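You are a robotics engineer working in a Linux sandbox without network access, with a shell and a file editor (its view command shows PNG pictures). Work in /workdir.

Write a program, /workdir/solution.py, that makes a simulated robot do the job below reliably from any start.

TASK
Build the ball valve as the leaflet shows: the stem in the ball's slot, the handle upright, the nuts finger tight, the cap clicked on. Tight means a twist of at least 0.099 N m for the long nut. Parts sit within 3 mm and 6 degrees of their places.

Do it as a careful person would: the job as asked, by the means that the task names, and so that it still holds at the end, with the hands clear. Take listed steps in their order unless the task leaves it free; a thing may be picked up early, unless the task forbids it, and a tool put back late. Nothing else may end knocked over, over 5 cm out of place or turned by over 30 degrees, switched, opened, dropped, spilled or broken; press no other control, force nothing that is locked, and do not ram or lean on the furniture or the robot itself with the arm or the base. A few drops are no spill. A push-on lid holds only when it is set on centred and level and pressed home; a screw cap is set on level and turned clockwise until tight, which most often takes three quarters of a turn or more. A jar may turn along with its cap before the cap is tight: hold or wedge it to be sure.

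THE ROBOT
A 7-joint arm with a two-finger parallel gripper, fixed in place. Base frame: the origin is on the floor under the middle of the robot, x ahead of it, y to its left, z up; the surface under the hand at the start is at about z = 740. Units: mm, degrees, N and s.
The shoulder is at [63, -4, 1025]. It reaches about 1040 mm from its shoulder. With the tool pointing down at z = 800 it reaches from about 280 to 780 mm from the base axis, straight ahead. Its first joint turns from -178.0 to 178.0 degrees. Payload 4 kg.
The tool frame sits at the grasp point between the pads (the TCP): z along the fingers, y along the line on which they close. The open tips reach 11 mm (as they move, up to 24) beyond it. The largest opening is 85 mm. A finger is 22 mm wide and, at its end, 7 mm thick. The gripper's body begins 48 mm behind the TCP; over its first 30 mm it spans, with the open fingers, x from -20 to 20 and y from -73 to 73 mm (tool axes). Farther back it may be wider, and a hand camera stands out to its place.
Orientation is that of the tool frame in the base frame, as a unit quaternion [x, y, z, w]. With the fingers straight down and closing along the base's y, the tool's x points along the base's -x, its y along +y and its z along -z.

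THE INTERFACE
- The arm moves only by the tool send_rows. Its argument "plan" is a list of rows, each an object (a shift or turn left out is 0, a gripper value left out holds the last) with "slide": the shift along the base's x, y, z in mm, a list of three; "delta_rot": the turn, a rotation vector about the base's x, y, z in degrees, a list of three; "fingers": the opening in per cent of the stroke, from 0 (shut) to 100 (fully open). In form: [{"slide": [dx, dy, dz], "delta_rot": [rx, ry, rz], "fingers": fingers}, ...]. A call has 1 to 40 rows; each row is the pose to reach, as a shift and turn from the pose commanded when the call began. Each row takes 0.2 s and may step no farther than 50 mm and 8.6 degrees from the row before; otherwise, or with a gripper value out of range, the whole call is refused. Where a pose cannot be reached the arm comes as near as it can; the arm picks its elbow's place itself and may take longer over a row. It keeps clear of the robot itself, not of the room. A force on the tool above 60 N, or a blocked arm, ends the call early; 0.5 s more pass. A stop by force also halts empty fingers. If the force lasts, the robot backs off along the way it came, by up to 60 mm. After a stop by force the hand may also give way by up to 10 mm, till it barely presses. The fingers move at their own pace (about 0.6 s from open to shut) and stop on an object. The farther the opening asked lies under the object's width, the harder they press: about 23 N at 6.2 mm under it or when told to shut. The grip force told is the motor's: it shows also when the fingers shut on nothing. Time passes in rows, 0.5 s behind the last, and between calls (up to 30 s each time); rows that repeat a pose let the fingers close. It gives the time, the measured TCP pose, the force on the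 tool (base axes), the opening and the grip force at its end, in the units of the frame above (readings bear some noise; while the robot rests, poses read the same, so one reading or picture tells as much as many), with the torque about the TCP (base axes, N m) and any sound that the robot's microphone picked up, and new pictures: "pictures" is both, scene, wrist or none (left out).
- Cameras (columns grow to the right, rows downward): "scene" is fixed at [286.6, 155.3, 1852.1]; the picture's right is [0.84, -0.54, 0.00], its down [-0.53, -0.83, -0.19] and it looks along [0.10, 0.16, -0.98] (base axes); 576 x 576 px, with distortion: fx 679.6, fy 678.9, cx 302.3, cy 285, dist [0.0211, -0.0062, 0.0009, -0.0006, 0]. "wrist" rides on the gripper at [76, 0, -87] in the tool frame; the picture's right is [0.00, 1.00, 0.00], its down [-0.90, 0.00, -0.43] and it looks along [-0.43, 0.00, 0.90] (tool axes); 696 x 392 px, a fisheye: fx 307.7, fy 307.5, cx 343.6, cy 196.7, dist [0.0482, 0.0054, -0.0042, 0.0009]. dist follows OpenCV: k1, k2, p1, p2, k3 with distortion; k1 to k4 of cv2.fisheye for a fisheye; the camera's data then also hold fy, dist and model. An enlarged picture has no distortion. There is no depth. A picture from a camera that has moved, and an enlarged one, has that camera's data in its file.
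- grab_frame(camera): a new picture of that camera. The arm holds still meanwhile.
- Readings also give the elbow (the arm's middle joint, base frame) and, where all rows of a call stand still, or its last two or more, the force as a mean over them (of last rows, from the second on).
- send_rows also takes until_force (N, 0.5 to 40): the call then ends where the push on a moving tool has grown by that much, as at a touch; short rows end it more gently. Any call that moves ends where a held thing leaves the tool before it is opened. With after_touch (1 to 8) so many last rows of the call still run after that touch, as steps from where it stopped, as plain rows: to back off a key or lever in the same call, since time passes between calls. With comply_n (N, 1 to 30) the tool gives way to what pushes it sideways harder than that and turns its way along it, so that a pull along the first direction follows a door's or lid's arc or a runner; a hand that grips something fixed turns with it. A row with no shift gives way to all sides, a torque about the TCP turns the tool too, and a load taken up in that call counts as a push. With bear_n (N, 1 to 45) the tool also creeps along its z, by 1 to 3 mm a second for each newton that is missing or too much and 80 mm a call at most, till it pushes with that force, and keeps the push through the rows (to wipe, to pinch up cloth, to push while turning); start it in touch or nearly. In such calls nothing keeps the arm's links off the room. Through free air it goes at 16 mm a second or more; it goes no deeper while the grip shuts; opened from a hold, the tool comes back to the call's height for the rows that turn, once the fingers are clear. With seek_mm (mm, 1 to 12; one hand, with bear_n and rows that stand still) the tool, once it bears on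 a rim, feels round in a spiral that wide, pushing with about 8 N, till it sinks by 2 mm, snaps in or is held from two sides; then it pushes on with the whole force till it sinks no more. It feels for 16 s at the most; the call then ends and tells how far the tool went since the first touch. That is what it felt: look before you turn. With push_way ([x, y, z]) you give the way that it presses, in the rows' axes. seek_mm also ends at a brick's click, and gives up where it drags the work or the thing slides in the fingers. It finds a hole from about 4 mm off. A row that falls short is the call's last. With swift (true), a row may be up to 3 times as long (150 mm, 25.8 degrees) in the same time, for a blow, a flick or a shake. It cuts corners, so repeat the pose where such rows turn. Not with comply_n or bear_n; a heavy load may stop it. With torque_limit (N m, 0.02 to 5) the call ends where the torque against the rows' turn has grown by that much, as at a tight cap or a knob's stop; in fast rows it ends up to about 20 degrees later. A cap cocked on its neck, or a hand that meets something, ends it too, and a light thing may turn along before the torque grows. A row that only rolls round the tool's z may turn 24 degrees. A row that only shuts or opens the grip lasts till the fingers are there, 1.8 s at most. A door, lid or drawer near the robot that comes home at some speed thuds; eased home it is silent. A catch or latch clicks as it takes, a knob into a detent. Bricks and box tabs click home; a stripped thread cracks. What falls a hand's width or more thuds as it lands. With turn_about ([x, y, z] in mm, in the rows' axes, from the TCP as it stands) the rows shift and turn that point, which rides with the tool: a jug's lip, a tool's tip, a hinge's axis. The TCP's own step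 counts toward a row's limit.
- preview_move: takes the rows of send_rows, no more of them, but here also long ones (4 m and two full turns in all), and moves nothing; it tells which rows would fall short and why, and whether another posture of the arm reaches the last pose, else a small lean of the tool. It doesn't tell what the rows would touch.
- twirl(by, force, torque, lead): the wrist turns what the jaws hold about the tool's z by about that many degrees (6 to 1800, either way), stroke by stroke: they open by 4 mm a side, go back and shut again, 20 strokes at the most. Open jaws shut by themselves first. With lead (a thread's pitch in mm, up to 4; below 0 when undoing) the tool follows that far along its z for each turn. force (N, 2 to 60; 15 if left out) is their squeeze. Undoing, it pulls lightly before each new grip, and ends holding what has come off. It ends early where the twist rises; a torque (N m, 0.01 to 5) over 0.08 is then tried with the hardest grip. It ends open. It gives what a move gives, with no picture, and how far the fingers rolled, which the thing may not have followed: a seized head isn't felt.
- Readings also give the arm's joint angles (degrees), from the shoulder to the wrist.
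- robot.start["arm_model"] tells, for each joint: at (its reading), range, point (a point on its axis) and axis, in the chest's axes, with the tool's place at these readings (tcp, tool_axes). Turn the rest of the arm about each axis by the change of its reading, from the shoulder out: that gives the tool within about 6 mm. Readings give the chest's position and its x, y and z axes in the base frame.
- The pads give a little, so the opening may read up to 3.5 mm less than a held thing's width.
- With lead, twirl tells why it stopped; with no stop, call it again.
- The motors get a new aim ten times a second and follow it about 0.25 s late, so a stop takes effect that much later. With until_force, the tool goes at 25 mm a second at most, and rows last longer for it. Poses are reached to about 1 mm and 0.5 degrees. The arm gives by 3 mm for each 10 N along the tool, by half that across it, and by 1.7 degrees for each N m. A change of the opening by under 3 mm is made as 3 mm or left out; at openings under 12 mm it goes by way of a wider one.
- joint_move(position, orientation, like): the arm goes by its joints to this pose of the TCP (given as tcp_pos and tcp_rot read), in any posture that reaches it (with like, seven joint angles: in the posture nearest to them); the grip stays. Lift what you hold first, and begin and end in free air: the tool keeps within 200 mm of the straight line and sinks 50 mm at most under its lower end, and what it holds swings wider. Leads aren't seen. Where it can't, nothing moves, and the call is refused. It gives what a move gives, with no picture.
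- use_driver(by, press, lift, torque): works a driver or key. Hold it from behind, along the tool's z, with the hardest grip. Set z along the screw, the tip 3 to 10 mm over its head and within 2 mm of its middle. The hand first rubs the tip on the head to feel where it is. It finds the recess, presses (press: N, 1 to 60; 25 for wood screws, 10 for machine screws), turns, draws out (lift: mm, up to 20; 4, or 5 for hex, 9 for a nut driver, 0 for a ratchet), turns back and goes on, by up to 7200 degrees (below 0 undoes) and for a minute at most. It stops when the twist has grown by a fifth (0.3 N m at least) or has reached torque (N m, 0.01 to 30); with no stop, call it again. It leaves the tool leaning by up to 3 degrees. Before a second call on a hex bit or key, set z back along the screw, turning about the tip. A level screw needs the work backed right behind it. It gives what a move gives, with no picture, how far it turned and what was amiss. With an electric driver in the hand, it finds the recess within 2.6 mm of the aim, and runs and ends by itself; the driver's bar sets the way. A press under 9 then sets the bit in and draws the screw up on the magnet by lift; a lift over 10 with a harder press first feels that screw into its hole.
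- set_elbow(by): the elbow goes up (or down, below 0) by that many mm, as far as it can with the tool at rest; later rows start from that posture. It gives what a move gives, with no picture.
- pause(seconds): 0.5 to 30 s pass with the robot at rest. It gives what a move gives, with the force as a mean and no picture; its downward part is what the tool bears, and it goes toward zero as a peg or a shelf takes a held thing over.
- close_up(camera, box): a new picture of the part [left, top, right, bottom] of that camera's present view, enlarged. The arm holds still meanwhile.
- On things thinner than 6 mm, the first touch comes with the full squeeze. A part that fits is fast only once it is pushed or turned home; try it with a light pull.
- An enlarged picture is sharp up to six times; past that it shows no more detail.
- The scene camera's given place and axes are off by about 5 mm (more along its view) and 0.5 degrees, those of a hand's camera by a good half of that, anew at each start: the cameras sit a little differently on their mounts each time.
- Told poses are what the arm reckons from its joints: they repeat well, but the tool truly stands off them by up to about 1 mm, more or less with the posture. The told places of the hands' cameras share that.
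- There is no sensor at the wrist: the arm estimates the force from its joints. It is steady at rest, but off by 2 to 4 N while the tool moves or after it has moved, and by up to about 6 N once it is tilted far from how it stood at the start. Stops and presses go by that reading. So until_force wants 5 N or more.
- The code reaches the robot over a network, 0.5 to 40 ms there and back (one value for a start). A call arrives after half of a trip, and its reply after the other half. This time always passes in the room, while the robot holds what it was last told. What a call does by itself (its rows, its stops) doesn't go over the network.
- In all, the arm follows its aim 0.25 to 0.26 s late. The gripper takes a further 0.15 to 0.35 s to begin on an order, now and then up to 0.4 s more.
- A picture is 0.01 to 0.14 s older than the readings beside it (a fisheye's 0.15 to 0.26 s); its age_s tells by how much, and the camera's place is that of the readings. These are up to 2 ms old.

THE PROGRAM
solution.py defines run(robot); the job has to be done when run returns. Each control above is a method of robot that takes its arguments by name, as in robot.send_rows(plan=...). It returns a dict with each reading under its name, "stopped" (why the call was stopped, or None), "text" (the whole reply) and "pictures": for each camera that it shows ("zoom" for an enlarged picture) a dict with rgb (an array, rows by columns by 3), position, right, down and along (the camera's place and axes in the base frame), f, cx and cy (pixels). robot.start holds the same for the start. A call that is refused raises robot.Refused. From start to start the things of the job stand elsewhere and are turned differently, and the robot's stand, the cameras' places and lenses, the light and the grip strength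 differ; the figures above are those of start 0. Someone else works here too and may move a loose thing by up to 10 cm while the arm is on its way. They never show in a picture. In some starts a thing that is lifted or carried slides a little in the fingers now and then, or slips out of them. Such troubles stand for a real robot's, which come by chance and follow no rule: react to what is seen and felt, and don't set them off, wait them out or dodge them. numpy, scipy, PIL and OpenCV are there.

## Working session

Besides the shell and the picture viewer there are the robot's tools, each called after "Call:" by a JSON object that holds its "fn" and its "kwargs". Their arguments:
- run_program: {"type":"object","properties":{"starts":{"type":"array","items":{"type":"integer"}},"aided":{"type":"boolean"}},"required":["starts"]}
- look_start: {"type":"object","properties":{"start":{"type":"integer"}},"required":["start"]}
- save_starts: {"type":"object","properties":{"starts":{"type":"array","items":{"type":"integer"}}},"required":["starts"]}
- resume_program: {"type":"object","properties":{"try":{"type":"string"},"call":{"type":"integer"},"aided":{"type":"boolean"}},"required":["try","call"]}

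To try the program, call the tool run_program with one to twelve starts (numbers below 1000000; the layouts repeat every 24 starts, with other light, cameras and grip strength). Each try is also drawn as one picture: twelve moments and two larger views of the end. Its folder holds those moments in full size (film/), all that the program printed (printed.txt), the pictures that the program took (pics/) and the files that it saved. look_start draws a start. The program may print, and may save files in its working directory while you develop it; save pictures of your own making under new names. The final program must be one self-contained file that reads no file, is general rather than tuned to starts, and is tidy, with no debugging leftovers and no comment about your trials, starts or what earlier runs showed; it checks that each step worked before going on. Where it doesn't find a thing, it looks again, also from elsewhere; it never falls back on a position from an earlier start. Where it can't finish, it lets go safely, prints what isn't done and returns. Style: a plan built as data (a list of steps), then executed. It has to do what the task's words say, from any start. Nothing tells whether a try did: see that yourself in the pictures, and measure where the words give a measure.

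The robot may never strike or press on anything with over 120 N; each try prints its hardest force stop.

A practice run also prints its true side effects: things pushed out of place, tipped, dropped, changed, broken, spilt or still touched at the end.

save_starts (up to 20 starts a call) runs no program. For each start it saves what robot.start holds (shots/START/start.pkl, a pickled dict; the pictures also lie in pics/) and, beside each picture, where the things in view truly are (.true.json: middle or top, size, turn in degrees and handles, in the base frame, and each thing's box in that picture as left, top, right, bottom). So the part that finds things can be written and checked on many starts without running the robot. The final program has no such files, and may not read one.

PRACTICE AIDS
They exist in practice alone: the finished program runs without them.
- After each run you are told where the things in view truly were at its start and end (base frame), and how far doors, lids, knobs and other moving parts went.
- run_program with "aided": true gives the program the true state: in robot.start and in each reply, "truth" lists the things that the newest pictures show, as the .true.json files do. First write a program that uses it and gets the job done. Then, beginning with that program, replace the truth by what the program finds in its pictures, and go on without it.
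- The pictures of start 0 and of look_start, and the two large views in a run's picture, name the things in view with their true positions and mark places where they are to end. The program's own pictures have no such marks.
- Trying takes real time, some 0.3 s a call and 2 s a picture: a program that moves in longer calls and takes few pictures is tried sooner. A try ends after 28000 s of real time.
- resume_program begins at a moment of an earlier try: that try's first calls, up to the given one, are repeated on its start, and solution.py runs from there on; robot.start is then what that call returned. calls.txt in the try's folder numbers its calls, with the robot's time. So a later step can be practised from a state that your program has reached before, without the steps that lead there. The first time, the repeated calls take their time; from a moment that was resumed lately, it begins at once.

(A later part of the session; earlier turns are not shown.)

```bash
cd /workdir/dev/src; cat f_job.py g_build.py
```

```text
# ---------------------------------------------------------------- getting about, and finding things

TABLE = 740.0
HEIGHTS = (20, 28, 42, 60, 95, 122, 135, 160, 200, 285)     # over the table, for the lowest point of the hand and its load
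TILTS = (0, 10, -10, 20, -20, 30, -30, 40, -40, 50, -50)
SURVEY = [(-100, -120), (-300, -120), (-280, 110), (0, 110), (280, 110), (300, -120), (100, -120)]


class Setback(Exception):
    """Something went wrong, and the step starts afresh."""


class Scout:
    """Moves the arm about the bench without touching anything, and finds out what lies where."""

    def __init__(self, robot):
        self.robot, self.arm = robot, Arm(robot)
        self.bench = None
        self.held, self.grip = None, None       # the part in the hand, with its pose in the tool frame; how it was taken
        self.missing = Counter()                # the parts that are not built in yet
        self.mirages = []                       # where a closer look did not bear out a part
        self.surveys = 0
        self.handled = set()                    # the kinds that the fingers have touched
        self.lost = None                        # the part that last left the fingers
        self.balked = None                      # the part that last met something early as it was put down

    def free(self, T, opening, margin, but=None):
        return self.arm.reaches(T) and self.bench.clear(gripper(round(min(opening, STROKE))), T, margin, but)

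    def route(self, goal, opening):
        """Poses that lead up, across and down to the goal, as low as is safe; a part is carried gently, and close to the ground."""
        arm, bench = self.arm, self.bench
        shapes = [(gripper(round(opening)), np.eye(4))] + ([self.held.shape] if self.held else [])
        heights = HEIGHTS if self.held else HEIGHTS[3 if norm((goal - arm.aim)[:2, 3]) > 120 else 1:]

        def raised(T, height):
            low = min(apply(T @ G, model.points)[:, 2].min() for model, G in shapes)
            return arm.within(shift(z=max(TABLE + height - low, 0)) @ T)

        def in_front(T):
            return shift(*bench.fixture[:3, 1] * min(-20 - apply(inv(bench.fixture), T[:3, 3])[1], 0)) @ T if bench else T

        def safe(S, T):
            return bench and all(bench.clear(model, shift(z=-8) @ U @ G, 10) for U in [S, *arm.between(S, T, 13)] for model, G in shapes)

        courses, A, B = [], raised(arm.aim, heights[0]), raised(goal, heights[0])
        for C, D in ((A, B), (in_front(A), in_front(B))):
            across = [T for T in [*arm.between(A, C), *arm.between(C, D, 38, arm.swing(goal)), *arm.between(D, B)]
                      if not alike(T, A, 1, 1) and not alike(T, B, 1, 1)]
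            course = [A, *[shift(z=-300 if self.held else 0) @ T for T in across], B]
            needs = [next((h for h in heights if safe(raised(S, h), raised(T, h))), heights[-1]) for S, T in zip(course, course[1:])]
            levels = np.maximum([needs[0], *needs], [*needs, needs[-1]]) if self.held else [max(needs)] * len(course)
            courses.append((sum(levels), list(map(raised, course, levels))))
            if max(needs) == heights[0]:
                break
        poses, course = [arm.aim], min(courses, key=lambda c: c[0])[1]
        for T in [*course, goal]:
            if not alike(T, poses[-1], 0.05, 0.05):
                poses += arm.between(poses[-1], T, 20 if self.held else 48) + [T] * (T is course[0] or T is course[-1])
        return poses[1:]

    def travel(self, goal, opening=None):
        arm = self.arm
        for attempt in range(3):
            why = arm.follow(self.route(goal, arm.opening if opening is None else opening) or [goal], opening)
            self.check_hold()
            if why and 'force' in why:
                raise Setback('the hand met something on its way')
            arm.rest_elbow()
            if alike(arm.pose, goal, 3, 2) and arm.state['joint angles'][5] > 0:
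                return
            if attempt:
                arm.unwind()
        raise Setback('the arm did not get there')

    def drop_at(self, kind, T):
        """Note that a part has come down somewhere under this pose."""
        self.lost = Thing(kind, placed(T, self.bench.ground(T[:3, 3]) + UP * kind.rests[0][2, 3]))
        self.bench.loose.append(self.lost)

    def check_hold(self):
        if self.held and not self.arm.holds(self.grip.hold):
            thing, self.held = self.held, None
            self.drop_at(thing.kind, self.arm.pose @ thing.pose)
            raise Setback(f'the {thing.kind.name} slipped out of the fingers')

    def peek(self, point, half, slant, facing=None, but=None):
        """A picture of what lies within `half` mm of the point: `slant` degrees off the vertical, toward `facing` if it can be."""
        arm, near, options = self.arm, max(195, 2.6 * half), []
        for yaw, tilt, back in product(range(0, 360, 30), (-55, -40, -25.5, -10, 0, 10, 20), (0, 60, 140)):
            T = arm.within(arm.viewing(point, near + back, heading(self.bench.fixture[:3, 1]) + yaw, tilt))
            camera = T @ arm.camera
            sight = point - camera[:3, 3]
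            askew = 0 if facing is None else abs(wrap(heading(sight) - facing))
            options.append((arm.effort(T) + abs(angle_between(sight, -UP) - slant) / 8 + abs(norm(sight) - near) / 100
                            + angle_between(sight, camera[:3, 2]) / 15 + askew / 12, T))
        marks = point + np.c_[np.r_[ROUND[0][::3] * 0.6, ROUND[0][::6] * 0.2] * half, np.zeros(18)]
        marks = apply(but.pose, but.kind.model.core[:40]) if but else marks
        best = np.inf, None
        for cost, T in sorted(options, key=lambda o: o[0]):
            if cost < best[0] and self.free(T, STROKE, 15):
                cost += 8 * screened(marks, (T @ arm.camera)[:3, 3], [(gripper(round(STROKE)), T), *self.bench.screens(but)]).mean()
                best = min(best, (cost, T), key=lambda o: o[0])
        if best[1] is None:
            raise Setback('there is no place to look from')
        self.travel(best[1], STROKE)
        return arm.look(point, half)

    def find_fixture(self):
        """The fixture's rough pose, with its y away from the robot; sought in the first pictures, then along an arc."""
        arm = self.arm
        views = [View(picture) for picture in self.robot.start['pictures'].values()]
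        for bearing in (None, 0, 50, -50, 100, -100):
            if bearing is not None:
                self.travel(arm.within(arm.viewing(apply(turn(z=bearing), [550, 0, TABLE]), 450, bearing + 180, -25.5)), STROKE)
                views = [View(self.robot.grab_frame(camera=name)['pictures'][name]) for name in ('wrist', 'scene')]
            found = [f for view in views for f in search(BASE, view, np.array([0, 0, TABLE]), 900, BASE.rests)]
            places = [T[:3, 3] for _, T in sorted(found, key=lambda f: -f[0]) if 300 < norm((T[:3, 3] - arm.shoulder)[:2]) < 800]
            for place in places[:2]:
                self.travel(arm.within(arm.viewing(place, 430, heading(arm.shoulder - place), -25.5)), STROKE)
                view = arm.look(place, 170)
                fits = [fit(FIXTURE, T, [view], (8, 8, 1, 0.1, 0.1, 5), (8, 5, 3, 1.5, 0.9))
                        for _, T in search(BASE, view, place, 110, BASE.rests)[:3]]
                T, agree = max(fits, key=lambda f: f[1], default=(None, 0))
                if agree > 0.4:
                    return T if T[:3, 1] @ (T[:3, 3] - arm.shoulder) > 0 else T @ turn(z=180)
        raise Setback('the fixture was not found')

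    def set_up(self):
        """Find the fixture, and learn from it how the hand's camera sits on its mount."""
        arm, self.bench = self.arm, None
        arm.mount, self.surveys = np.eye(4), 0
        fixture = self.find_fixture()
        self.bench, middle, views = Bench(fixture), apply(fixture, [0, 0, 50]), []
        for yaw, tilt in ((0, 0), (90, 0), (180, 0), (180, -25)):
            self.travel(arm.within(arm.viewing(middle, 240, heading(fixture[:3, 1]) + yaw, tilt)), STROKE)
            views.append(arm.look(middle, 85))
        arm.mount, self.bench.fixture, agree = calibrate(views, fixture)
        if agree < 0.4:
            raise Setback('the pictures of the fixture do not agree')
        self.survey()
        if len(self.bench.loose) < self.missing.total():
            self.survey()

    def seek(self, kind, areas, count=1, but=None):
        """The likeliest places of a kind in these areas, as (merit, pose). Once handled, it may lie in an odd pose."""
        def doubted(match):
            return match[0] / (1 + sum(k is kind and norm(match[1][:3, 3] - place) < 12 for k, place in self.mirages))

        def best():
            ranked = sorted(found, key=doubted, reverse=True)
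            return [(score, T) for k, (score, T) in enumerate(ranked) if all(norm((T - U)[:3, 3]) > 10 for _, U in ranked[:k])][:count]

        found = self.bench.spot(kind, areas, kind.rests if but or self.bench.built else kind.usual, count, but)
        if kind in self.handled and sum(doubted(match) > kind.least + 0.1 for match in best()) < count:
            found += [(0.75 * score, T) for score, T in self.bench.spot(kind, areas, kind.tumbles, count, but)]
        return best()

    def survey(self):
        """Look the whole table over for the missing parts, each time from other places."""
        arm, bench, views = self.arm, self.bench, []
        x0, y0, yaw = [(0, 0, 180), (60, 45, 150), (-60, -45, 210), (-60, 45, 180), (60, -45, 180)][self.surveys % 5]
        for x, y in SURVEY:
            point = apply(bench.fixture, [x + x0, y + y0, 0])
            self.travel(arm.within(arm.viewing(point, 420, heading(bench.fixture[:3, 1]) + yaw, -25.5)), STROKE)
            views.append(arm.look(point, 195))
        if not self.surveys:
            bench.leaflet = find_leaflet(views, bench.fixture)
        self.surveys, bench.loose = self.surveys + 1, []
        areas = [(view, np.r_[view.eye[:2], TABLE + 3], 175) for view in views]
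        on_top = [(self.peek(bench.deck, 75, 0), bench.deck, 45)] if self.handled else []
        for name, kind in KINDS.items():
            count = self.missing[name]
            found = self.seek(kind, areas + on_top * (kind in self.handled), count) if count else []
            bench.loose += [Thing(kind, T) for score, T in found if score > kind.least / 2]

    def locate(self, thing):
        """Measure a part at or near the place where it is believed to be. Returns whether it is there."""
        kind, bench = thing.kind, self.bench
        close = kind.model.radius + 16
        for half in (close, close + 115, close):
            top = self.peek(thing.place, half, 0, but=thing)
            found = self.seek(kind, [(top, bench.ground(thing.place), half - kind.model.radius + 5)], but=thing)
            if found and found[0][0] > 0.7 * kind.least:
                believed, thing.pose = thing.pose, found[0][1]
                if half > close:
                    continue
                if bench.measure(thing, [top, self.peek(thing.place, close, 38, but=thing)]) > kind.least:
                    return True
                thing.pose = believed
            if half > close:
                break
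        self.mirages.append((kind, thing.place))
        bench.loose.remove(thing)
        return False

    def find_slot(self, ball):
        """Turn the ball's pose to where its slot is, which shows only from its own side. Returns whether it was seen."""
        facing = heading(ball.place - self.arm.shoulder)
        for turned in (0, 90, -90, 180, 45, -135):
            view = self.peek(ball.place, 35, 40, facing + turned, ball)
            ball.pose, contrast = slot_in(view, ball.pose)
            if contrast > 0.5:
                if abs(wrap(heading(ball.place - view.eye) - heading(ball.pose[:3, 1]))) > 35:
                    view = self.peek(ball.place, 35, 40, heading(ball.pose[:3, 1]), ball)
                    ball.pose, contrast = slot_in(view, ball.pose)
                return contrast > 0.5
        return False


# ---------------------------------------------------------------- handling the parts

# The tool pose that takes a part, the part's pose in the tool frame, the hold, and the opening to come and go with.
Grip = namedtuple('Grip', 'pose carry hold opening')
DOWNWARD, BACKWARD = -UP, np.array([0.0, 1.0, 0.0])
ROOMS = ((10, 2.5), (7, 1.5), (5, 0.6))         # how much wider than a part the fingers open, and how far they keep off all else
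NUDGES = ((0, 0), (0, 0), (0.9, 0), (-0.9, 0), (0, 0.9), (0, -0.9), (1.3, 1.3), (-1.3, -1.3), (1.3, -1.3), (-1.3, 1.3))


def key(T):
    return (T.round(1) + 0.0).tobytes()


class Handler(Scout):
    """Picks parts up, sets them aside and brings them to their places."""

    def grips(self, thing, holds):
        """All ways to pinch the part that are within reach, each with its cost."""
        thin = thing.kind.thin
        for hold, S in product(holds, thing.kind.twins):
            U = thing.pose @ S @ hold.frame
            for side, tilt in product((90, -90), (0,) if hold.shaky else TILTS) if abs(U[2, 0]) < 0.135 else ():
                H = pinching(U[:3, 3], heading(U[:3, 0]) + side, tilt, hold.sink, hold.width)
                carry = inv(H) @ thing.pose @ S
                if self.arm.reaches(H) and (thin or between_pads(apply(carry, thing.kind.model.points[::3]), hold.width)):
                    tried = sum((1 if used is hold else 0.3) * alike(placed(H, thing.place), T, 20, 25) for T, used in self.bench.misses)
                    askew = abs(tilt) / (2 if thin and hold.sink < 2 else 20) + 10 * abs(U[2, 0])
                    yield hold.cost + askew + self.arm.effort(H) + tried, Grip(H, carry, hold, None)

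    def roomy(self, T, width, room, but):
        """Whether the fingers can come to this pose, or leave it, and close on one part alone."""
        gap, margin = room
        others = (apply(inv(T) @ other.pose, other.kind.model.core[:200]) for other in self.bench.loose if other is not but)
        return (self.free(T, width + gap, margin, but) and self.free(T, width, margin, but)
                and all(self.free(T @ shift(z=-back), width + gap, margin, but) for back in (20, 45))
                and not any((abs(points - [0, 0, fingertip(width) - 19]) < [11, width / 2, 19]).all(1).any() for points in others))

    def choose(self, thing, options, placing):
        """Of options (cost, grip, how), the cheapest that has room and for which `placing` finds the part's next pose."""
        taken, put = {}, {}
        options = [(cost + 1.5 * k, room, grip, how) for cost, grip, how in options for k, room in enumerate(ROOMS)]
        for _, room, grip, how in sorted(options, key=lambda o: o[0]):
            taking, putting = (room, key(grip.pose)), (room, key(grip.carry), how)
            if put.get(putting, True) is not None:
                if taking not in taken:
                    fingers = apply(inv(grip.carry), gripper(round(min(grip.hold.width + room[0], STROKE))).points)
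                    taken[taking] = not thing.kind.model.contains(fingers, 0.5).any() and self.roomy(grip.pose, grip.hold.width, room, thing)
                if taken[taking]:
                    put[putting] = placing(grip, how, room)
                    if put[putting] is not None:
                        return grip._replace(opening=grip.hold.width + room[0]), put[putting]
        return None

    def plan_fit(self, thing, place):
        """A grip with which the part can go straight to its place, and its pose there; or None."""
        kind, goal, way = thing.kind, self.bench.fixture @ place.goal, self.bench.fixture[:3, :3] @ place.way
        holds = [hold if place.sink is None else hold._replace(sink=place.sink) for hold in kind.holds if not hold.shaky]

        def leaning(Q, grip):
            """How far the hand leans there; at the front of the valve its camera has to look at it."""
            T = Q @ inv(grip.carry)
            return 180 if T[:3, 0] @ way > 0.3 > abs(way[2]) else angle_between(T[:3, 2], -UP)

        def placing(grip, _, room):
            goals = [goal @ S for S in kind.twins[:kind.fold] if leaning(goal @ S, grip) < leaning(goal, grip) + 3]
            for Q in sorted(goals, key=lambda Q: self.arm.effort(Q @ inv(grip.carry))):
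                poses = [shift(*-way * back) @ Q @ inv(grip.carry) for back in np.linspace(place.short, place.stops[0], 4)]
                if all(self.free(T, grip.hold.width + gap, room[1], thing) for gap in (room[0], 0) for T in poses):
                    return Q
            return None

        return self.choose(thing, [(cost + leaning(goal, grip) / 15, grip, None) for cost, grip in self.grips(thing, holds)
                                   if leaning(goal, grip) < place.lean], placing)

    def plan_aside(self, thing, place, last=False):
        """A grip, and a pose to put the part down in from which it can go on to its place; or None. The `last` such move
        has to turn it the right side up. A washer goes on a rib, where the fingers can reach under it."""
        kind, here, options, prospects = thing.kind, thing.pose, [], {}
        spots = self.bench.perches(thing) if kind.model is WASHER else self.bench.free_spots(thing.place, self.arm.shoulder)
        tops = [(place.askew(rest) // 12, S[:3, :3] @ rest[2, :3])
                for rest in kind.rests for S in kind.twins[::max(kind.fold // 2, 1)]] + [(16, None)]
        for (cost, grip), (loss, top) in product(self.grips(thing, kind.holds), tops):
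            up = grip.pose[2, :3] if top is None else grip.carry[:3, :3] @ top
            for tilt in {np.clip(tilt_for(up), -most, most) for most in (30, 40, 50, 55)}:
                off = angle_between(hand(0, tilt)[:3, :3] @ up, UP)
                if (not last and off < 4) if loss else off < kind.rights:
                    options.append((cost + loss + abs(tilt) / 30 + (tilt > 30) + off / 8, grip, tilt))

        def leads_on(Q):
            there = key(kind.nearest(Q, here))
            if there not in prospects and len(prospects) < 40:
                thing.pose = Q
                prospects[there] = self.plan_fit(thing, place) or (place.askew(Q) > 45 and self.plan_aside(thing, place, True))
                thing.pose = here
            return prospects.get(there, True)

        return self.choose(thing, options, lambda grip, tilt, room: next(
            (Q for Q in self.spare_poses(thing, grip, tilt, room, spots) if last or 2 < place.askew(Q) < kind.rights or leads_on(Q)), None))

    def spare_poses(self, thing, grip, tilt, room, spots, fall=0.0):
        """Poses `fall` mm over the spots in which the tilted hand can leave the part."""
        model = thing.kind.model
        for spot in spots:
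            poses = [hand(yaw, tilt) @ grip.carry for yaw in range(0, 360, 30)]
            poses = [placed(Q, spot - UP * (apply(Q, model.points)[:, 2].min() - Q[2, 3] - fall)) for Q in poses]
            for Q in sorted(poses, key=lambda Q: self.arm.effort(Q @ inv(grip.carry)))[:7]:
                if self.roomy(Q @ inv(grip.carry), grip.hold.width, room, thing) and self.bench.clear(model, Q, 5, thing):
                    yield Q

    def plan_shove(self, thing):
        """Where the shut fingers start, behind the part or on top of it, how far they have to go to meet it, and how far they
        then take it along, to where it can be gripped; or None."""
        kind, bench, here = thing.kind, self.bench, thing.pose
        ground, top = bench.ground(thing.place), np.r_[thing.place[:2], apply(here, kind.model.points)[:, 2].max()]
        for far, bearing in product((12, 25, 60, 120), np.roll(range(0, 360, 30), 5 * bench.trouble(thing.place))):
            side, way = (apply(turn(z=heading(bench.fixture[:3, 0]) + bearing), v) for v in ([0, 1, 0], [1, 0, 0]))
            ends = [shift(*way * far * share) @ here for share in (0.3, 0.6, 1)]
            outward = way @ bench.fixture[:3, 1] < 0.1 and (inv(bench.fixture) @ ends[-1])[1, 3] < -200
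            if outward or not all(bench.clear(kind.model, shift(z=1) @ T, 0.3, thing) and bench.vacant(kind, T, thing) for T in ends):
                continue
            thing.pose = shift(z=min(bench.ground(ends[-1][:3, 3])[2] - ground[2], 0)) @ ends[-1]
            gained = any(self.roomy(grip.pose, grip.hold.width, ROOMS[1], thing) for cost, grip in self.grips(thing, kind.holds) if cost < 5)
            thing.pose = here
            starts = [(ground - way * (kind.model.radius + 14), 12)] * (kind.model is not WASHER) + [(top, 0)] * (kind.model is not BALL)
            for (point, slack), tilt, yaw, aside in product(starts, TILTS[:9], range(0, 360, 45), (0, 6, -6)) if gained else ():
                T, stroke = pinching(point + UP * 5 + side * aside, heading(way) + yaw, tilt, 4, 0), way * (far + slack)
                if all(self.free(shift(*step) @ T, 0, 1, thing) for step in (0 * UP, stroke, stroke / 3, stroke * 2 / 3, UP * 40)):
                    return T, way * slack, way * far
        return None

    def shove(self, thing):
        plan, arm = self.plan_shove(thing), self.arm
        self.bench.misses.append((shift(*thing.place), None))
        if plan:
            T, slack, stroke = plan
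            self.handled.add(thing.kind)
            self.travel(shift(z=40) @ T, 0)
            if arm.touch(T, 8, 5) < 3:
                arm.go(shift(z=-2.5 * thing.kind.thin if slack.any() else -4.5) @ T)
                arm.move(slack + stroke, step=4, until_force=15)
                thing.pose = shift(*(arm.pose - T)[:2, 3] - slack[:2]) @ thing.pose
                arm.move(-slack / 4)
            arm.move(UP * 40, step=15)

    def pick(self, thing, grip, away=UP * 25):
        """Take the part, after a last look from just over it."""
        arm, bench, kind, hold, screens = self.arm, self.bench, thing.kind, grip.hold, self.bench.screens(thing)
        self.travel(grip.pose @ shift(z=-45), grip.opening)
        view = arm.look(thing.place, kind.model.radius + 14)
        T, agree = fit(kind.model, thing.pose, [view], (2, 2, 0.005, 0.005, 0.005, 0.05), (3, 1.6, 0.9, 0.5), screens)
        bench.misses.append((placed(grip.pose, thing.place), hold))
        if (agree < 0.6 and merit(kind, T, [view], agree, screens) < 0.6 * kind.least) or not alike(T, thing.pose, 4, 8):
            raise Setback(f'the {kind.name} has been moved')
        pose, thing.pose = T @ inv(thing.pose) @ grip.pose, T
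        self.handled.add(kind)
        arm.go(pose @ shift(z=-45))
        if arm.touch(shift(z=2) @ pose, 9, 5) > 2:
            arm.go(pose @ shift(z=-45))
            raise Setback(f'the fingers met something beside the {kind.name}')
        arm.go(shift(z=-hold.dip) @ pose, hold.width + 5, step=3)
        arm.nip(hold.width) if hold.shaky else arm.pinch(hold.width, kind.thin)
        carry = inv(arm.pose) @ pose @ grip.carry
        carry[1, 3] = grip.carry[1, 3]
        if arm.holds(hold):
            arm.go(shift(*unit(away) * 4) @ pose, step=4)
        if not arm.holds(hold):
            arm.go(shift(z=1) @ pose, max(grip.opening, arm.opening + 5))
            arm.go(pose @ shift(z=-45))
            raise Setback(f'the fingers did not get hold of the {kind.name}')
        bench.misses.pop()
        bench.loose.remove(thing)
        self.held, self.grip = Thing(kind, carry), grip
        arm.go(shift(*away) @ pose, step=13)
        self.check_hold()

    def take(self, thing, grip, pose):
        """Pick a part up that is to go to this pose, and return the pose; a hexagon held by its corners may roll onto its flats."""
        self.pick(thing, grip)
        rolled = turn(z=30 if thing.kind.fold == 6 and self.arm.opening < grip.hold.width - 1.5 else 0)
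        self.held.pose, self.grip = self.held.pose @ rolled, grip._replace(carry=grip.carry @ rolled)
        return pose @ rolled

    def let_go(self):
        """Open, and draw the fingers back. Returns the part, where it was let go."""
        arm, thing = self.arm, Thing(self.held.kind, self.arm.pose @ self.held.pose)
        self.held = None
        arm.grip(self.grip.opening)
        arm.go(arm.aim @ shift(z=-max(45, thing.kind.model.radius + 25)), step=15)
        return thing

    def put_down(self, pose):
        tool = pose @ inv(self.held.pose)
        self.travel(shift(z=25) @ tool)
        if self.arm.touch(shift(z=-1.5) @ tool, 6, 3) > 7 and self.balked is not self.held:
            self.balked = self.held
            self.bench.misses.append((shift(*self.bench.ground(pose[:3, 3])), None))
            raise Setback(f'something lies where the {self.held.kind.name} was to be put down')
        self.bench.loose.append(self.let_go())

    def line_up(self, place, goal):
        """From one picture of both, correct where the held part is and where it is to go. Returns the latter."""
        arm, bench, kind = self.arm, self.bench, self.held.kind
        T = arm.pose @ self.held.pose
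        view = arm.look(T[:3, 3], max(kind.model.radius + 16, 50))
        firm, slid = (fit(kind.model, T, [view], spread, reaches, bench.screens(), arm.pose) for spread, reaches in (
            ((1, 0.3, 0.02, 0.05, 0.05, 0.05), (2, 1, 0.5)), ((4, 1, 4, 1, 8, 1), (7, 4, 2, 1, 0.5))))
        T, agree = slid if slid[1] > firm[1] + 0.1 else firm
        if agree < 0.5 * kind.least:
            raise Setback(f'the {kind.name} does not sit in the fingers as it should')
        self.held.pose = inv(arm.pose) @ T
        onto = next((thing for thing in bench.built if thing.kind.name == place.onto), Thing(BASE, bench.fixture))
        screens = [shape for shape in bench.screens() if shape[0] is not onto.kind.model] + [(kind.model, T)]
        seen, agree = fit(onto.kind.model, onto.pose, [view], (1, 1, 0.02, 0.005, 0.005, 0.2), (1.6, 0.9, 0.5), screens)
        return seen @ inv(onto.pose) @ goal if agree > 0.2 and alike(seen, onto.pose, 2.5, 3) else goal

    def insert(self, place, goal):
        """Bring the held part to its place, and keep hold of it."""
        arm, axes = self.arm, self.bench.fixture[:3, :3]
        way = axes @ place.way
        sideways = np.array([axes[:, 0], np.cross(way, axes[:, 0])])

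        def at(pose, back):
            return shift(*-way * back) @ pose @ inv(self.held.pose)

        def left(pose):
            return (pose - arm.pose @ self.held.pose)[:3, 3] @ way

        def sight():
            seen = self.line_up(place, goal)
            T = at(seen, place.short)
            if not alike(self.held.pose, self.grip.carry, 3, 4) and (
                    angle_between(T[:3, 2], -UP) > place.lean + 4 or not self.free(T, self.grip.hold.width, -0.5)):
                raise Setback(f'the {self.held.kind.name} has slid in the fingers')
            return seen

        self.travel(at(goal, place.stops[0]))
        entry = arm.aim
        try:
            for before, stop in zip(place.stops, place.stops[1:]):
                seen = sight()
                arm.go(at(seen, before))
                arm.touch(at(seen, stop), 8, 5)
                self.check_hold()
            for nudge in NUDGES:
                seen = shift(*nudge @ sideways) @ sight()
                arm.go(at(seen, place.stops[-1]), step=5)
                depths = np.arange(-place.past, place.short, 0.25)
                back = next((back for back in depths if self.free(at(seen, back), self.grip.hold.width, 0)), place.short - 1)
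                arm.go(at(seen, back), step=2, until_force=8 if place.way is DOWNWARD else 13)
                self.check_hold()
                if left(seen) < place.short:
                    return
                arm.go(at(seen, place.stops[-1]), step=5)
            raise Setback(f'the {self.held.kind.name} does not go in')
        except Setback:
            arm.move(way * min((entry - arm.aim)[:3, 3] @ way, 0), step=8)
            raise
```

```bash
cd /workdir/dev/src; cat h_job.py
```

```text
# ---------------------------------------------------------------- the job

PITCH = 1.25


class Place(NamedTuple):
    """Where a part goes, and how."""
    kind: str
    goal: np.ndarray                # its pose in the fixture's frame
    stops: tuple                    # how far before the goal it is lined up with the thing named by `onto`
    short: float                    # how far before the goal it may be let go
    way: np.ndarray = DOWNWARD      # the way in
    onto: str = 'fixture'
    past: float = 2.5               # how far beyond the goal it is aimed
    lean: float = 12                # how far the hand may lean
    sink: float = None              # the fingertips' depth, if not the usual
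    press: tuple = None             # the opening with which the fingers push on it afterwards, and how far its face is from its middle
    tight: bool = False             # it always needs that push
    rim: float = 0                  # the width of the rim on which it has to be centred
    fast: bool = False              # it cannot simply be pulled off again
    sure: float = 0.4               # the merit with which it has to be seen there

    def askew(self, T):
        """How far a part at T is from being the right side up."""
        return angle_between(KINDS[self.kind].upward(T, self.goal), UP)

    def suits(self, T):
        """Whether a part at T, in the fixture's frame, sits right."""
        if KINDS[self.kind].fold > 4:
            return norm((T - self.goal)[:3, 3]) < 2.3 and angle_between(T[:3, 2], self.goal[:3, 2]) < 5
        return alike(T, self.goal, 2.3, 5)


class Job(Handler):
    def find(self, place):
        """The handiest of the loose parts that suit the place, measured."""
        kind, measured = KINDS[place.kind], []

        def awkward(thing):
            turned = place.askew(thing.pose) // 60
            doubt = 0.25 if turned > 1 and thing not in measured else 1
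            flat = kind.thin and thing.place[2] < TABLE + 10
            return turned * doubt + flat / 2 + self.bench.trouble(thing.place) / 3 + norm(thing.place - self.arm.shoulder) / 2000

        for fresh in (False, True):
            if fresh:
                self.survey()
            while things := [thing for thing in self.bench.loose if thing.kind is kind]:
                thing = min(things, key=awkward)
                if thing in measured:
                    return thing
                if self.locate(thing):
                    measured.append(thing)
        raise Setback(f'no {kind.name} was found')

    def fetch(self, place):
        """Take a part so that it can go to its place; it is set down and taken anew if need be. Returns its pose there."""
        for moves in range(4):
            thing = self.find(place)
            if self.bench.trouble(thing.place) % 5 == 4:
                self.shove(thing)
                continue
            ready = thing.kind.model is not BALL or (place.askew(thing.pose) < 20 and self.find_slot(thing))
            plan = self.plan_fit(thing, place) if ready else None
            if plan:
                return self.take(thing, *plan)
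            plan = (moves and place.askew(thing.pose) > 45 and self.plan_aside(thing, place, True)) or self.plan_aside(thing, place)
            if not plan:
                self.shove(thing)
                raise Setback(f'the {thing.kind.name} cannot be gripped where it lies')
            self.put_down(self.take(thing, *plan))
        raise Setback(f'the {place.kind} cannot be gripped as it has to be')

    def press(self, place, force):
        """Push a part home: down with the fingertips, at four points, or backward with the fingers' sides."""
        arm, fixture, (opening, face) = self.arm, self.bench.fixture, place.press
        way, point = fixture[:3, :3] @ place.way, place.goal[:3, 3] - place.way * face
        upright = place.way is DOWNWARD
        for yaws in ((90, 270), (0, 180)) if upright else ((90,),):
            tips = point if upright else point - [0, 11, 6]
            T = min((fixture @ hand(yaw, 0, tips + UP * fingertip(opening)) for yaw in yaws), key=arm.effort)
            before = shift(*-way * (place.short + 8)) @ T
            self.travel(before, opening)
            arm.go(shift(*way * 3) @ T, step=2, until_force=6)
            arm.push(way, force)
            arm.go(before, step=10)

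    def inspect(self, place):
        """Look at a place, from several sides if need be. Returns the part that is seen at or near it, or None."""
        kind, fixture = KINDS[place.kind], self.bench.fixture
        goal, upright, ahead = fixture @ place.goal, place.way is DOWNWARD, heading(fixture[:3, 1])
        starts = [shift(*fixture[:3, :3] @ place.way * -back) @ goal @ turn(z=yaw) for back in (0, 3, 6, 9)
                  for yaw in {'nut': (0, 15, 30, 45), 'cap': (0, 15, 30, 45), 'body': (0, 90, 180, 270)}.get(kind.name, (0,))]
        spread = (0.05, 0.05, 3, 2, 2, 1) if upright else (0.5, 3, 0.4, 2.5, 2, 1)
        screens = [shape for shape in self.bench.screens() if shape[0] is not kind.model or not alike(shape[1], goal, 1, 1)]
        above = [(42, ahead if kind.model is BALL else None), (30, ahead + 35), (30, ahead - 35)]
        for slant, facing in above if upright else [(35, ahead + 90), (35, ahead - 90), (10, None)]:
            thing = Thing(kind, goal)
            view = self.peek(thing.place, kind.model.radius + 20, slant, facing, thing)
            thing.pose, agree = max((fit(kind.model, T, [view], spread, (2, 1, 0.5), screens, fixture) for T in starts), key=lambda f: f[1])
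            if kind.model is BALL:
                thing.pose, contrast = slot_in(view, thing.pose)
                agree *= contrast > 0.4
            sunk = (thing.pose - goal)[:3, 3] @ fixture[:3, :3] @ place.way > 3
            if not sunk and agree * np.sqrt(1 if kind.paint == 'steel' else view.coat(kind, thing.pose, screens)[1]) > place.sure:
                return thing
        return None

    def screw(self, torque):
        """Turn the nut between the fingers until it takes this twist."""
        for _ in range(4):
            self.arm.twirl(1800, torque, PITCH)
            if 'twist' in (self.arm.state['stopped'] or ''):
                return
        raise Setback('the nut does not get tight')

    def centre(self, place):
        """Close the fingers round a ring and the rim that it lies on, from two sides."""
        arm, width = self.arm, place.rim
        for yaws in ((90, 270), (0, 180)):
            T = min((self.bench.fixture @ hand(yaw, 0, place.goal[:3, 3] + UP * (fingertip(width) - 5)) for yaw in yaws), key=arm.effort)
            self.travel(shift(z=20) @ T, width + 14)
            arm.go(T, step=4, until_force=8)
            arm.grip(width - 2)
            arm.grip(width + 14)
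            arm.move(UP * 20, step=10)

    def fit_in(self, place):
        """Fetch a part and leave it at its place."""
        goal = self.fetch(place)
        self.insert(place, goal)
        if place.kind == 'nut':
            self.screw(0.04)
        self.lost = self.let_go()

    def settle(self, place, thing):
        """Help a part on that has stopped short of its place."""
        if place.kind == 'nut':
            self.tighten(place, 0.06, thing.pose)
        if place.rim:
            self.centre(place)
        if place.press:
            self.press(place, 48 if place.way is DOWNWARD else 25)

    def take_off(self, place, thing):
        """Take a part off the valve, and set it aside."""
        self.bench.measure(thing, [self.peek(thing.place, thing.kind.model.radius + 16, slant, but=thing) for slant in (0, 38)])
        plan = self.plan_fit(thing, place) or self.plan_aside(thing, place)
        if plan:
            self.bench.loose.append(thing)
            self.pick(thing, plan[0], self.bench.fixture[:3, :3] @ place.way * -place.stops[0])
            self.lost = None

    def landed(self, place):
        """The part that last left the fingers, if it has come down at the place and not beside it."""
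        lost, goal = self.lost, apply(self.bench.fixture, place.goal[:3, 3])
        if not lost or norm((lost.place - goal)[:2]) > 60:
            return None
        if lost in self.bench.loose and self.locate(lost):
            if norm((lost.place - goal)[:2]) > 4 or lost.place[2] < goal[2] - 15:
                self.lost = None
                return None
            self.bench.loose.remove(lost)
        self.lost = self.inspect(place)
        return self.lost

    def confirm(self, place):
        """See that a part sits right, and help it on if it does not."""
        bench, goal = self.bench, self.bench.fixture @ place.goal
        for tries in (2, 1, 0):
            thing = self.inspect(place)
            if not thing:
                self.drop_at(KINDS[place.kind], goal)
                raise Setback(f'the {place.kind} is not at its place')
            if place.suits(inv(bench.fixture) @ thing.pose):
                break
            if not tries:
                if not place.fast:
                    self.take_off(place, thing)
                raise Setback(f'the {place.kind} does not sit right')
            self.settle(place, thing)
        self.lost = None
        bench.built.append(Thing(KINDS[place.kind], goal))
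        self.missing[place.kind] -= 1

    def build(self, place):
        if not self.landed(place):
            self.fit_in(place)
        if place.rim:
            self.centre(place)
        if place.tight:
            self.press(place, 30)
        self.confirm(place)

    def click(self, cock):
        """With the stem right in, the handle stops the cap just before it can catch. So the cap is cocked until it jams on
        the pin, draws the stem out a little, and is pushed home under a load from the side, which keeps the stem out."""
        arm, (side, way) = self.arm, self.bench.fixture[:3, :2].T
        arm.push(way, 9)
        home, pin = arm.aim, apply(arm.aim @ self.held.pose, [0, 0, -4])

        def cocked(share, out):
            clear = 8.5 * np.sin(np.radians(abs(cock) * share))
            return shift(*pin - way * (out + clear)) @ turn(z=cock * share) @ shift(*-pin) @ home

        if 'snap' in arm.heard:
            return
        course = [(0.25, 0), (0.5, 0), (0.75, 0), (1, 0), (1, 0), (1, 1.7), (1, 3.3), (1, 3.3), (0.66, 3.3), (0.33, 3.3), (0, 3.5)]
        arm.follow([cocked(*stage) for stage in course for _ in range(2)])
        arm.bear(side, 24, 30)
        if (arm.pose - home)[:3, 3] @ side > 12:
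            arm.move(way * -14, step=5)
            raise Setback('the cap has come off the pin')
        for _ in range(14):
            if arm.follow([shift(*way * 1.3) @ arm.aim] * 2) or 'snap' in arm.heard or arm.force @ way < -15:
                break
        arm.go(shift(*way * ((arm.pose - home)[:3, 3] @ way)) @ home, step=8)
        self.check_hold()

    def click_on(self, place):
        """Fetch the cap, and keep hold of it until it is heard to catch."""
        arm = self.arm
        if 'snap' not in arm.heard:
            if thing := self.landed(place):
                self.take_off(place, thing)
                raise Setback('the cap only hangs on the pin')
            self.insert(place, self.fetch(place))
            for cock in (15, -15, 18, -18, 20, -20):
                if 'snap' not in arm.heard:
                    self.click(cock)
            arm.push(self.bench.fixture[:3, 1], 12)
            self.lost = self.let_go()
            if 'snap' not in arm.heard:
                raise Setback('the cap did not click')
        self.confirm(place)

    def straighten(self, place):
        """Close the fingers on the handle's upper wing, and see that it stands upright."""
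        arm, width = self.arm, KINDS[place.kind].holds[0].width
        T = self.bench.fixture @ hand(90, 0, place.goal[:3, 3] + [0, -4, 14 + fingertip(width)])
        self.travel(shift(z=30) @ T, width + 18)
        if arm.touch(T, 8, 5) < 4:
            arm.pinch(width, True)
            arm.grip(width + 18)
        arm.move(UP * 30, step=15)
        thing = self.inspect(place)
        if not (thing and place.suits(inv(self.bench.fixture) @ thing.pose)):
            raise Setback(f'the {place.kind} is not upright')

    def tighten(self, place, torque, nut=None):
        arm, (hold, *_) = self.arm, KINDS['nut'].holds
        goal = self.bench.fixture @ place.goal
        point = goal[:3, 3] + UP * (0 if nut is None else (nut - goal)[2, 3])
        T = min((pinching(point, heading(goal[:3, 0]) + yaw, 0, hold.sink, hold.width) for yaw in range(45, 360, 90)), key=arm.effort)
        self.travel(shift(z=16) @ T, 23)
        if arm.touch(T, 8, 4) > 3:
            raise Setback('the fingers do not go over the nut')
        self.screw(torque)
        arm.move(UP * 30, step=15)

    def withdraw(self):
        self.travel(self.arm.within(self.bench.fixture @ hand(90, 0, (0, -120, 330))), STROKE)

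    def recover(self):
        """After a setback: put down whatever is held, as level as it can be."""
        if self.held:
            kind, carry = self.held.kind, self.held.pose
            tops = [(carry @ S)[:3, :3] @ rest[2, :3] for rest in kind.rests for S in kind.twins]
            level = min((tilt_for(up) for up in tops if abs(up[1]) < 0.2), key=abs, default=0)
            grip, spots = self.grip._replace(carry=carry), self.bench.free_spots(self.arm.pose[:3, 3], self.arm.shoulder)
            pose = next((Q for fall in (0, 2, 4, 7, 11, 16, 25) for tilt in (np.clip(level, -50, 50), 0)
                         for Q in self.spare_poses(self.held, grip, tilt, ROOMS[1], spots, fall)), None)
            if pose is None:
                raise Setback(f'there is no place to put the {kind.name} down')
            self.put_down(pose)


NUTS = [Place('nut', shift(x, y, 110.7), (17,), 13.5, lean=2, past=-6, fast=True) for x, y in STUDS]
CROSSWISE = [NUTS[k] for k in (0, 3, 1, 2)]
WING = Place('handle', shift(0, -60.4, 62.1) @ FRONTWARD, (22, 11), 2, BACKWARD, 'stem', lean=56, press=(12, 4.1), sure=0.33)
PLAN = [
    ('find the fixture and the parts', Job.set_up),
    ('lower seal', Job.build, Place('seal', shift(z=39.2), (85, 14), 10.5, lean=2, press=(52, 1.35), tight=True)),
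    ('lower seat, cup up', Job.build, Place('seat', shift(z=45.3), (80, 10), 2.5, press=(30, 5.45), sure=0.52)),
    ('ball, slot to the front', Job.build, Place('ball', shift(z=62.8), (75, 14), 2, sure=0.25)),
    ('centre body', Job.build, Place('body', shift(z=62.8), (80, 40), 2.5, press=(52, 21.8), sure=0.35)),
    ('stem', Job.build, Place('stem', shift(0, -45.2, 62.8) @ FRONTWARD, (36,), 2.2, BACKWARD, 'body', 0.3, 56, press=(0, 28.1), sure=0.35)),
    ('upper seat, cup down', Job.build, Place('seat', shift(z=80) @ UPTURNED, (50, 15), 6, sink=-1, press=(26, 5.45), sure=0.45)),
    ('upper seal', Job.build, Place('seal', shift(z=86), (40, 8), 5.5, lean=2, rim=59.6)),
    ('upper end', Job.build, Place('end', shift(z=96.3), (45, 28), 5.5, press=(52, 0.4), tight=True)),
    *[(f'washer {k + 1}', Job.build, Place('washer', shift(x, y, 97.7), (22,), 8)) for k, (x, y) in enumerate(STUDS)],
    *[(f'nut {k + 1}', Job.build, nut) for k, nut in enumerate(CROSSWISE)],
    *[(f'nut {k + 1} to {torque} N m', Job.tighten, nut, torque) for torque in (0.12, 0.16) for k, nut in enumerate(CROSSWISE)],
    ('gland ring', Job.build, Place('ring', shift(0, -51.1, 62.4) @ FRONTWARD, (33, 21), 2, BACKWARD, 'stem', lean=56, press=(14, 5.07))),
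    ('handle', Job.build, WING),
    ('cap, clicked on', Job.click_on, Place('cap', shift(0, -71.9, 61.8) @ FRONTWARD, (13,), 2.5, BACKWARD, 'stem', lean=56,
                                            press=(0, 7.45), fast=True, sure=0.35)),
    ('handle upright', Job.straighten, WING),
    ('take the hand away', Job.withdraw),
]
ATTEMPTS = 20


def attempt(job, title, action, *details):
    """Do one step, starting afresh after each setback. Returns whether it is done."""
    for _ in range(ATTEMPTS):
        try:
            job.recover()
            action(job, *details)
            return True
        except (Setback, job.robot.Refused) as setback:
            print(f'{title}: {setback}')
    return False


def execute(job, plan):
    for done, step in enumerate(plan):
        if not attempt(job, *step):
            if job.bench:
                attempt(job, *plan[-1])
            print('Not done:', '; '.join(title for title, *_ in plan[done:]))
            return
    print('The valve is built.')


def run(robot):
    job = Job(robot)
    job.missing = Counter(details[0].kind for _, action, *details in PLAN if action in (Job.build, Job.click_on))
    execute(job, PLAN)
```

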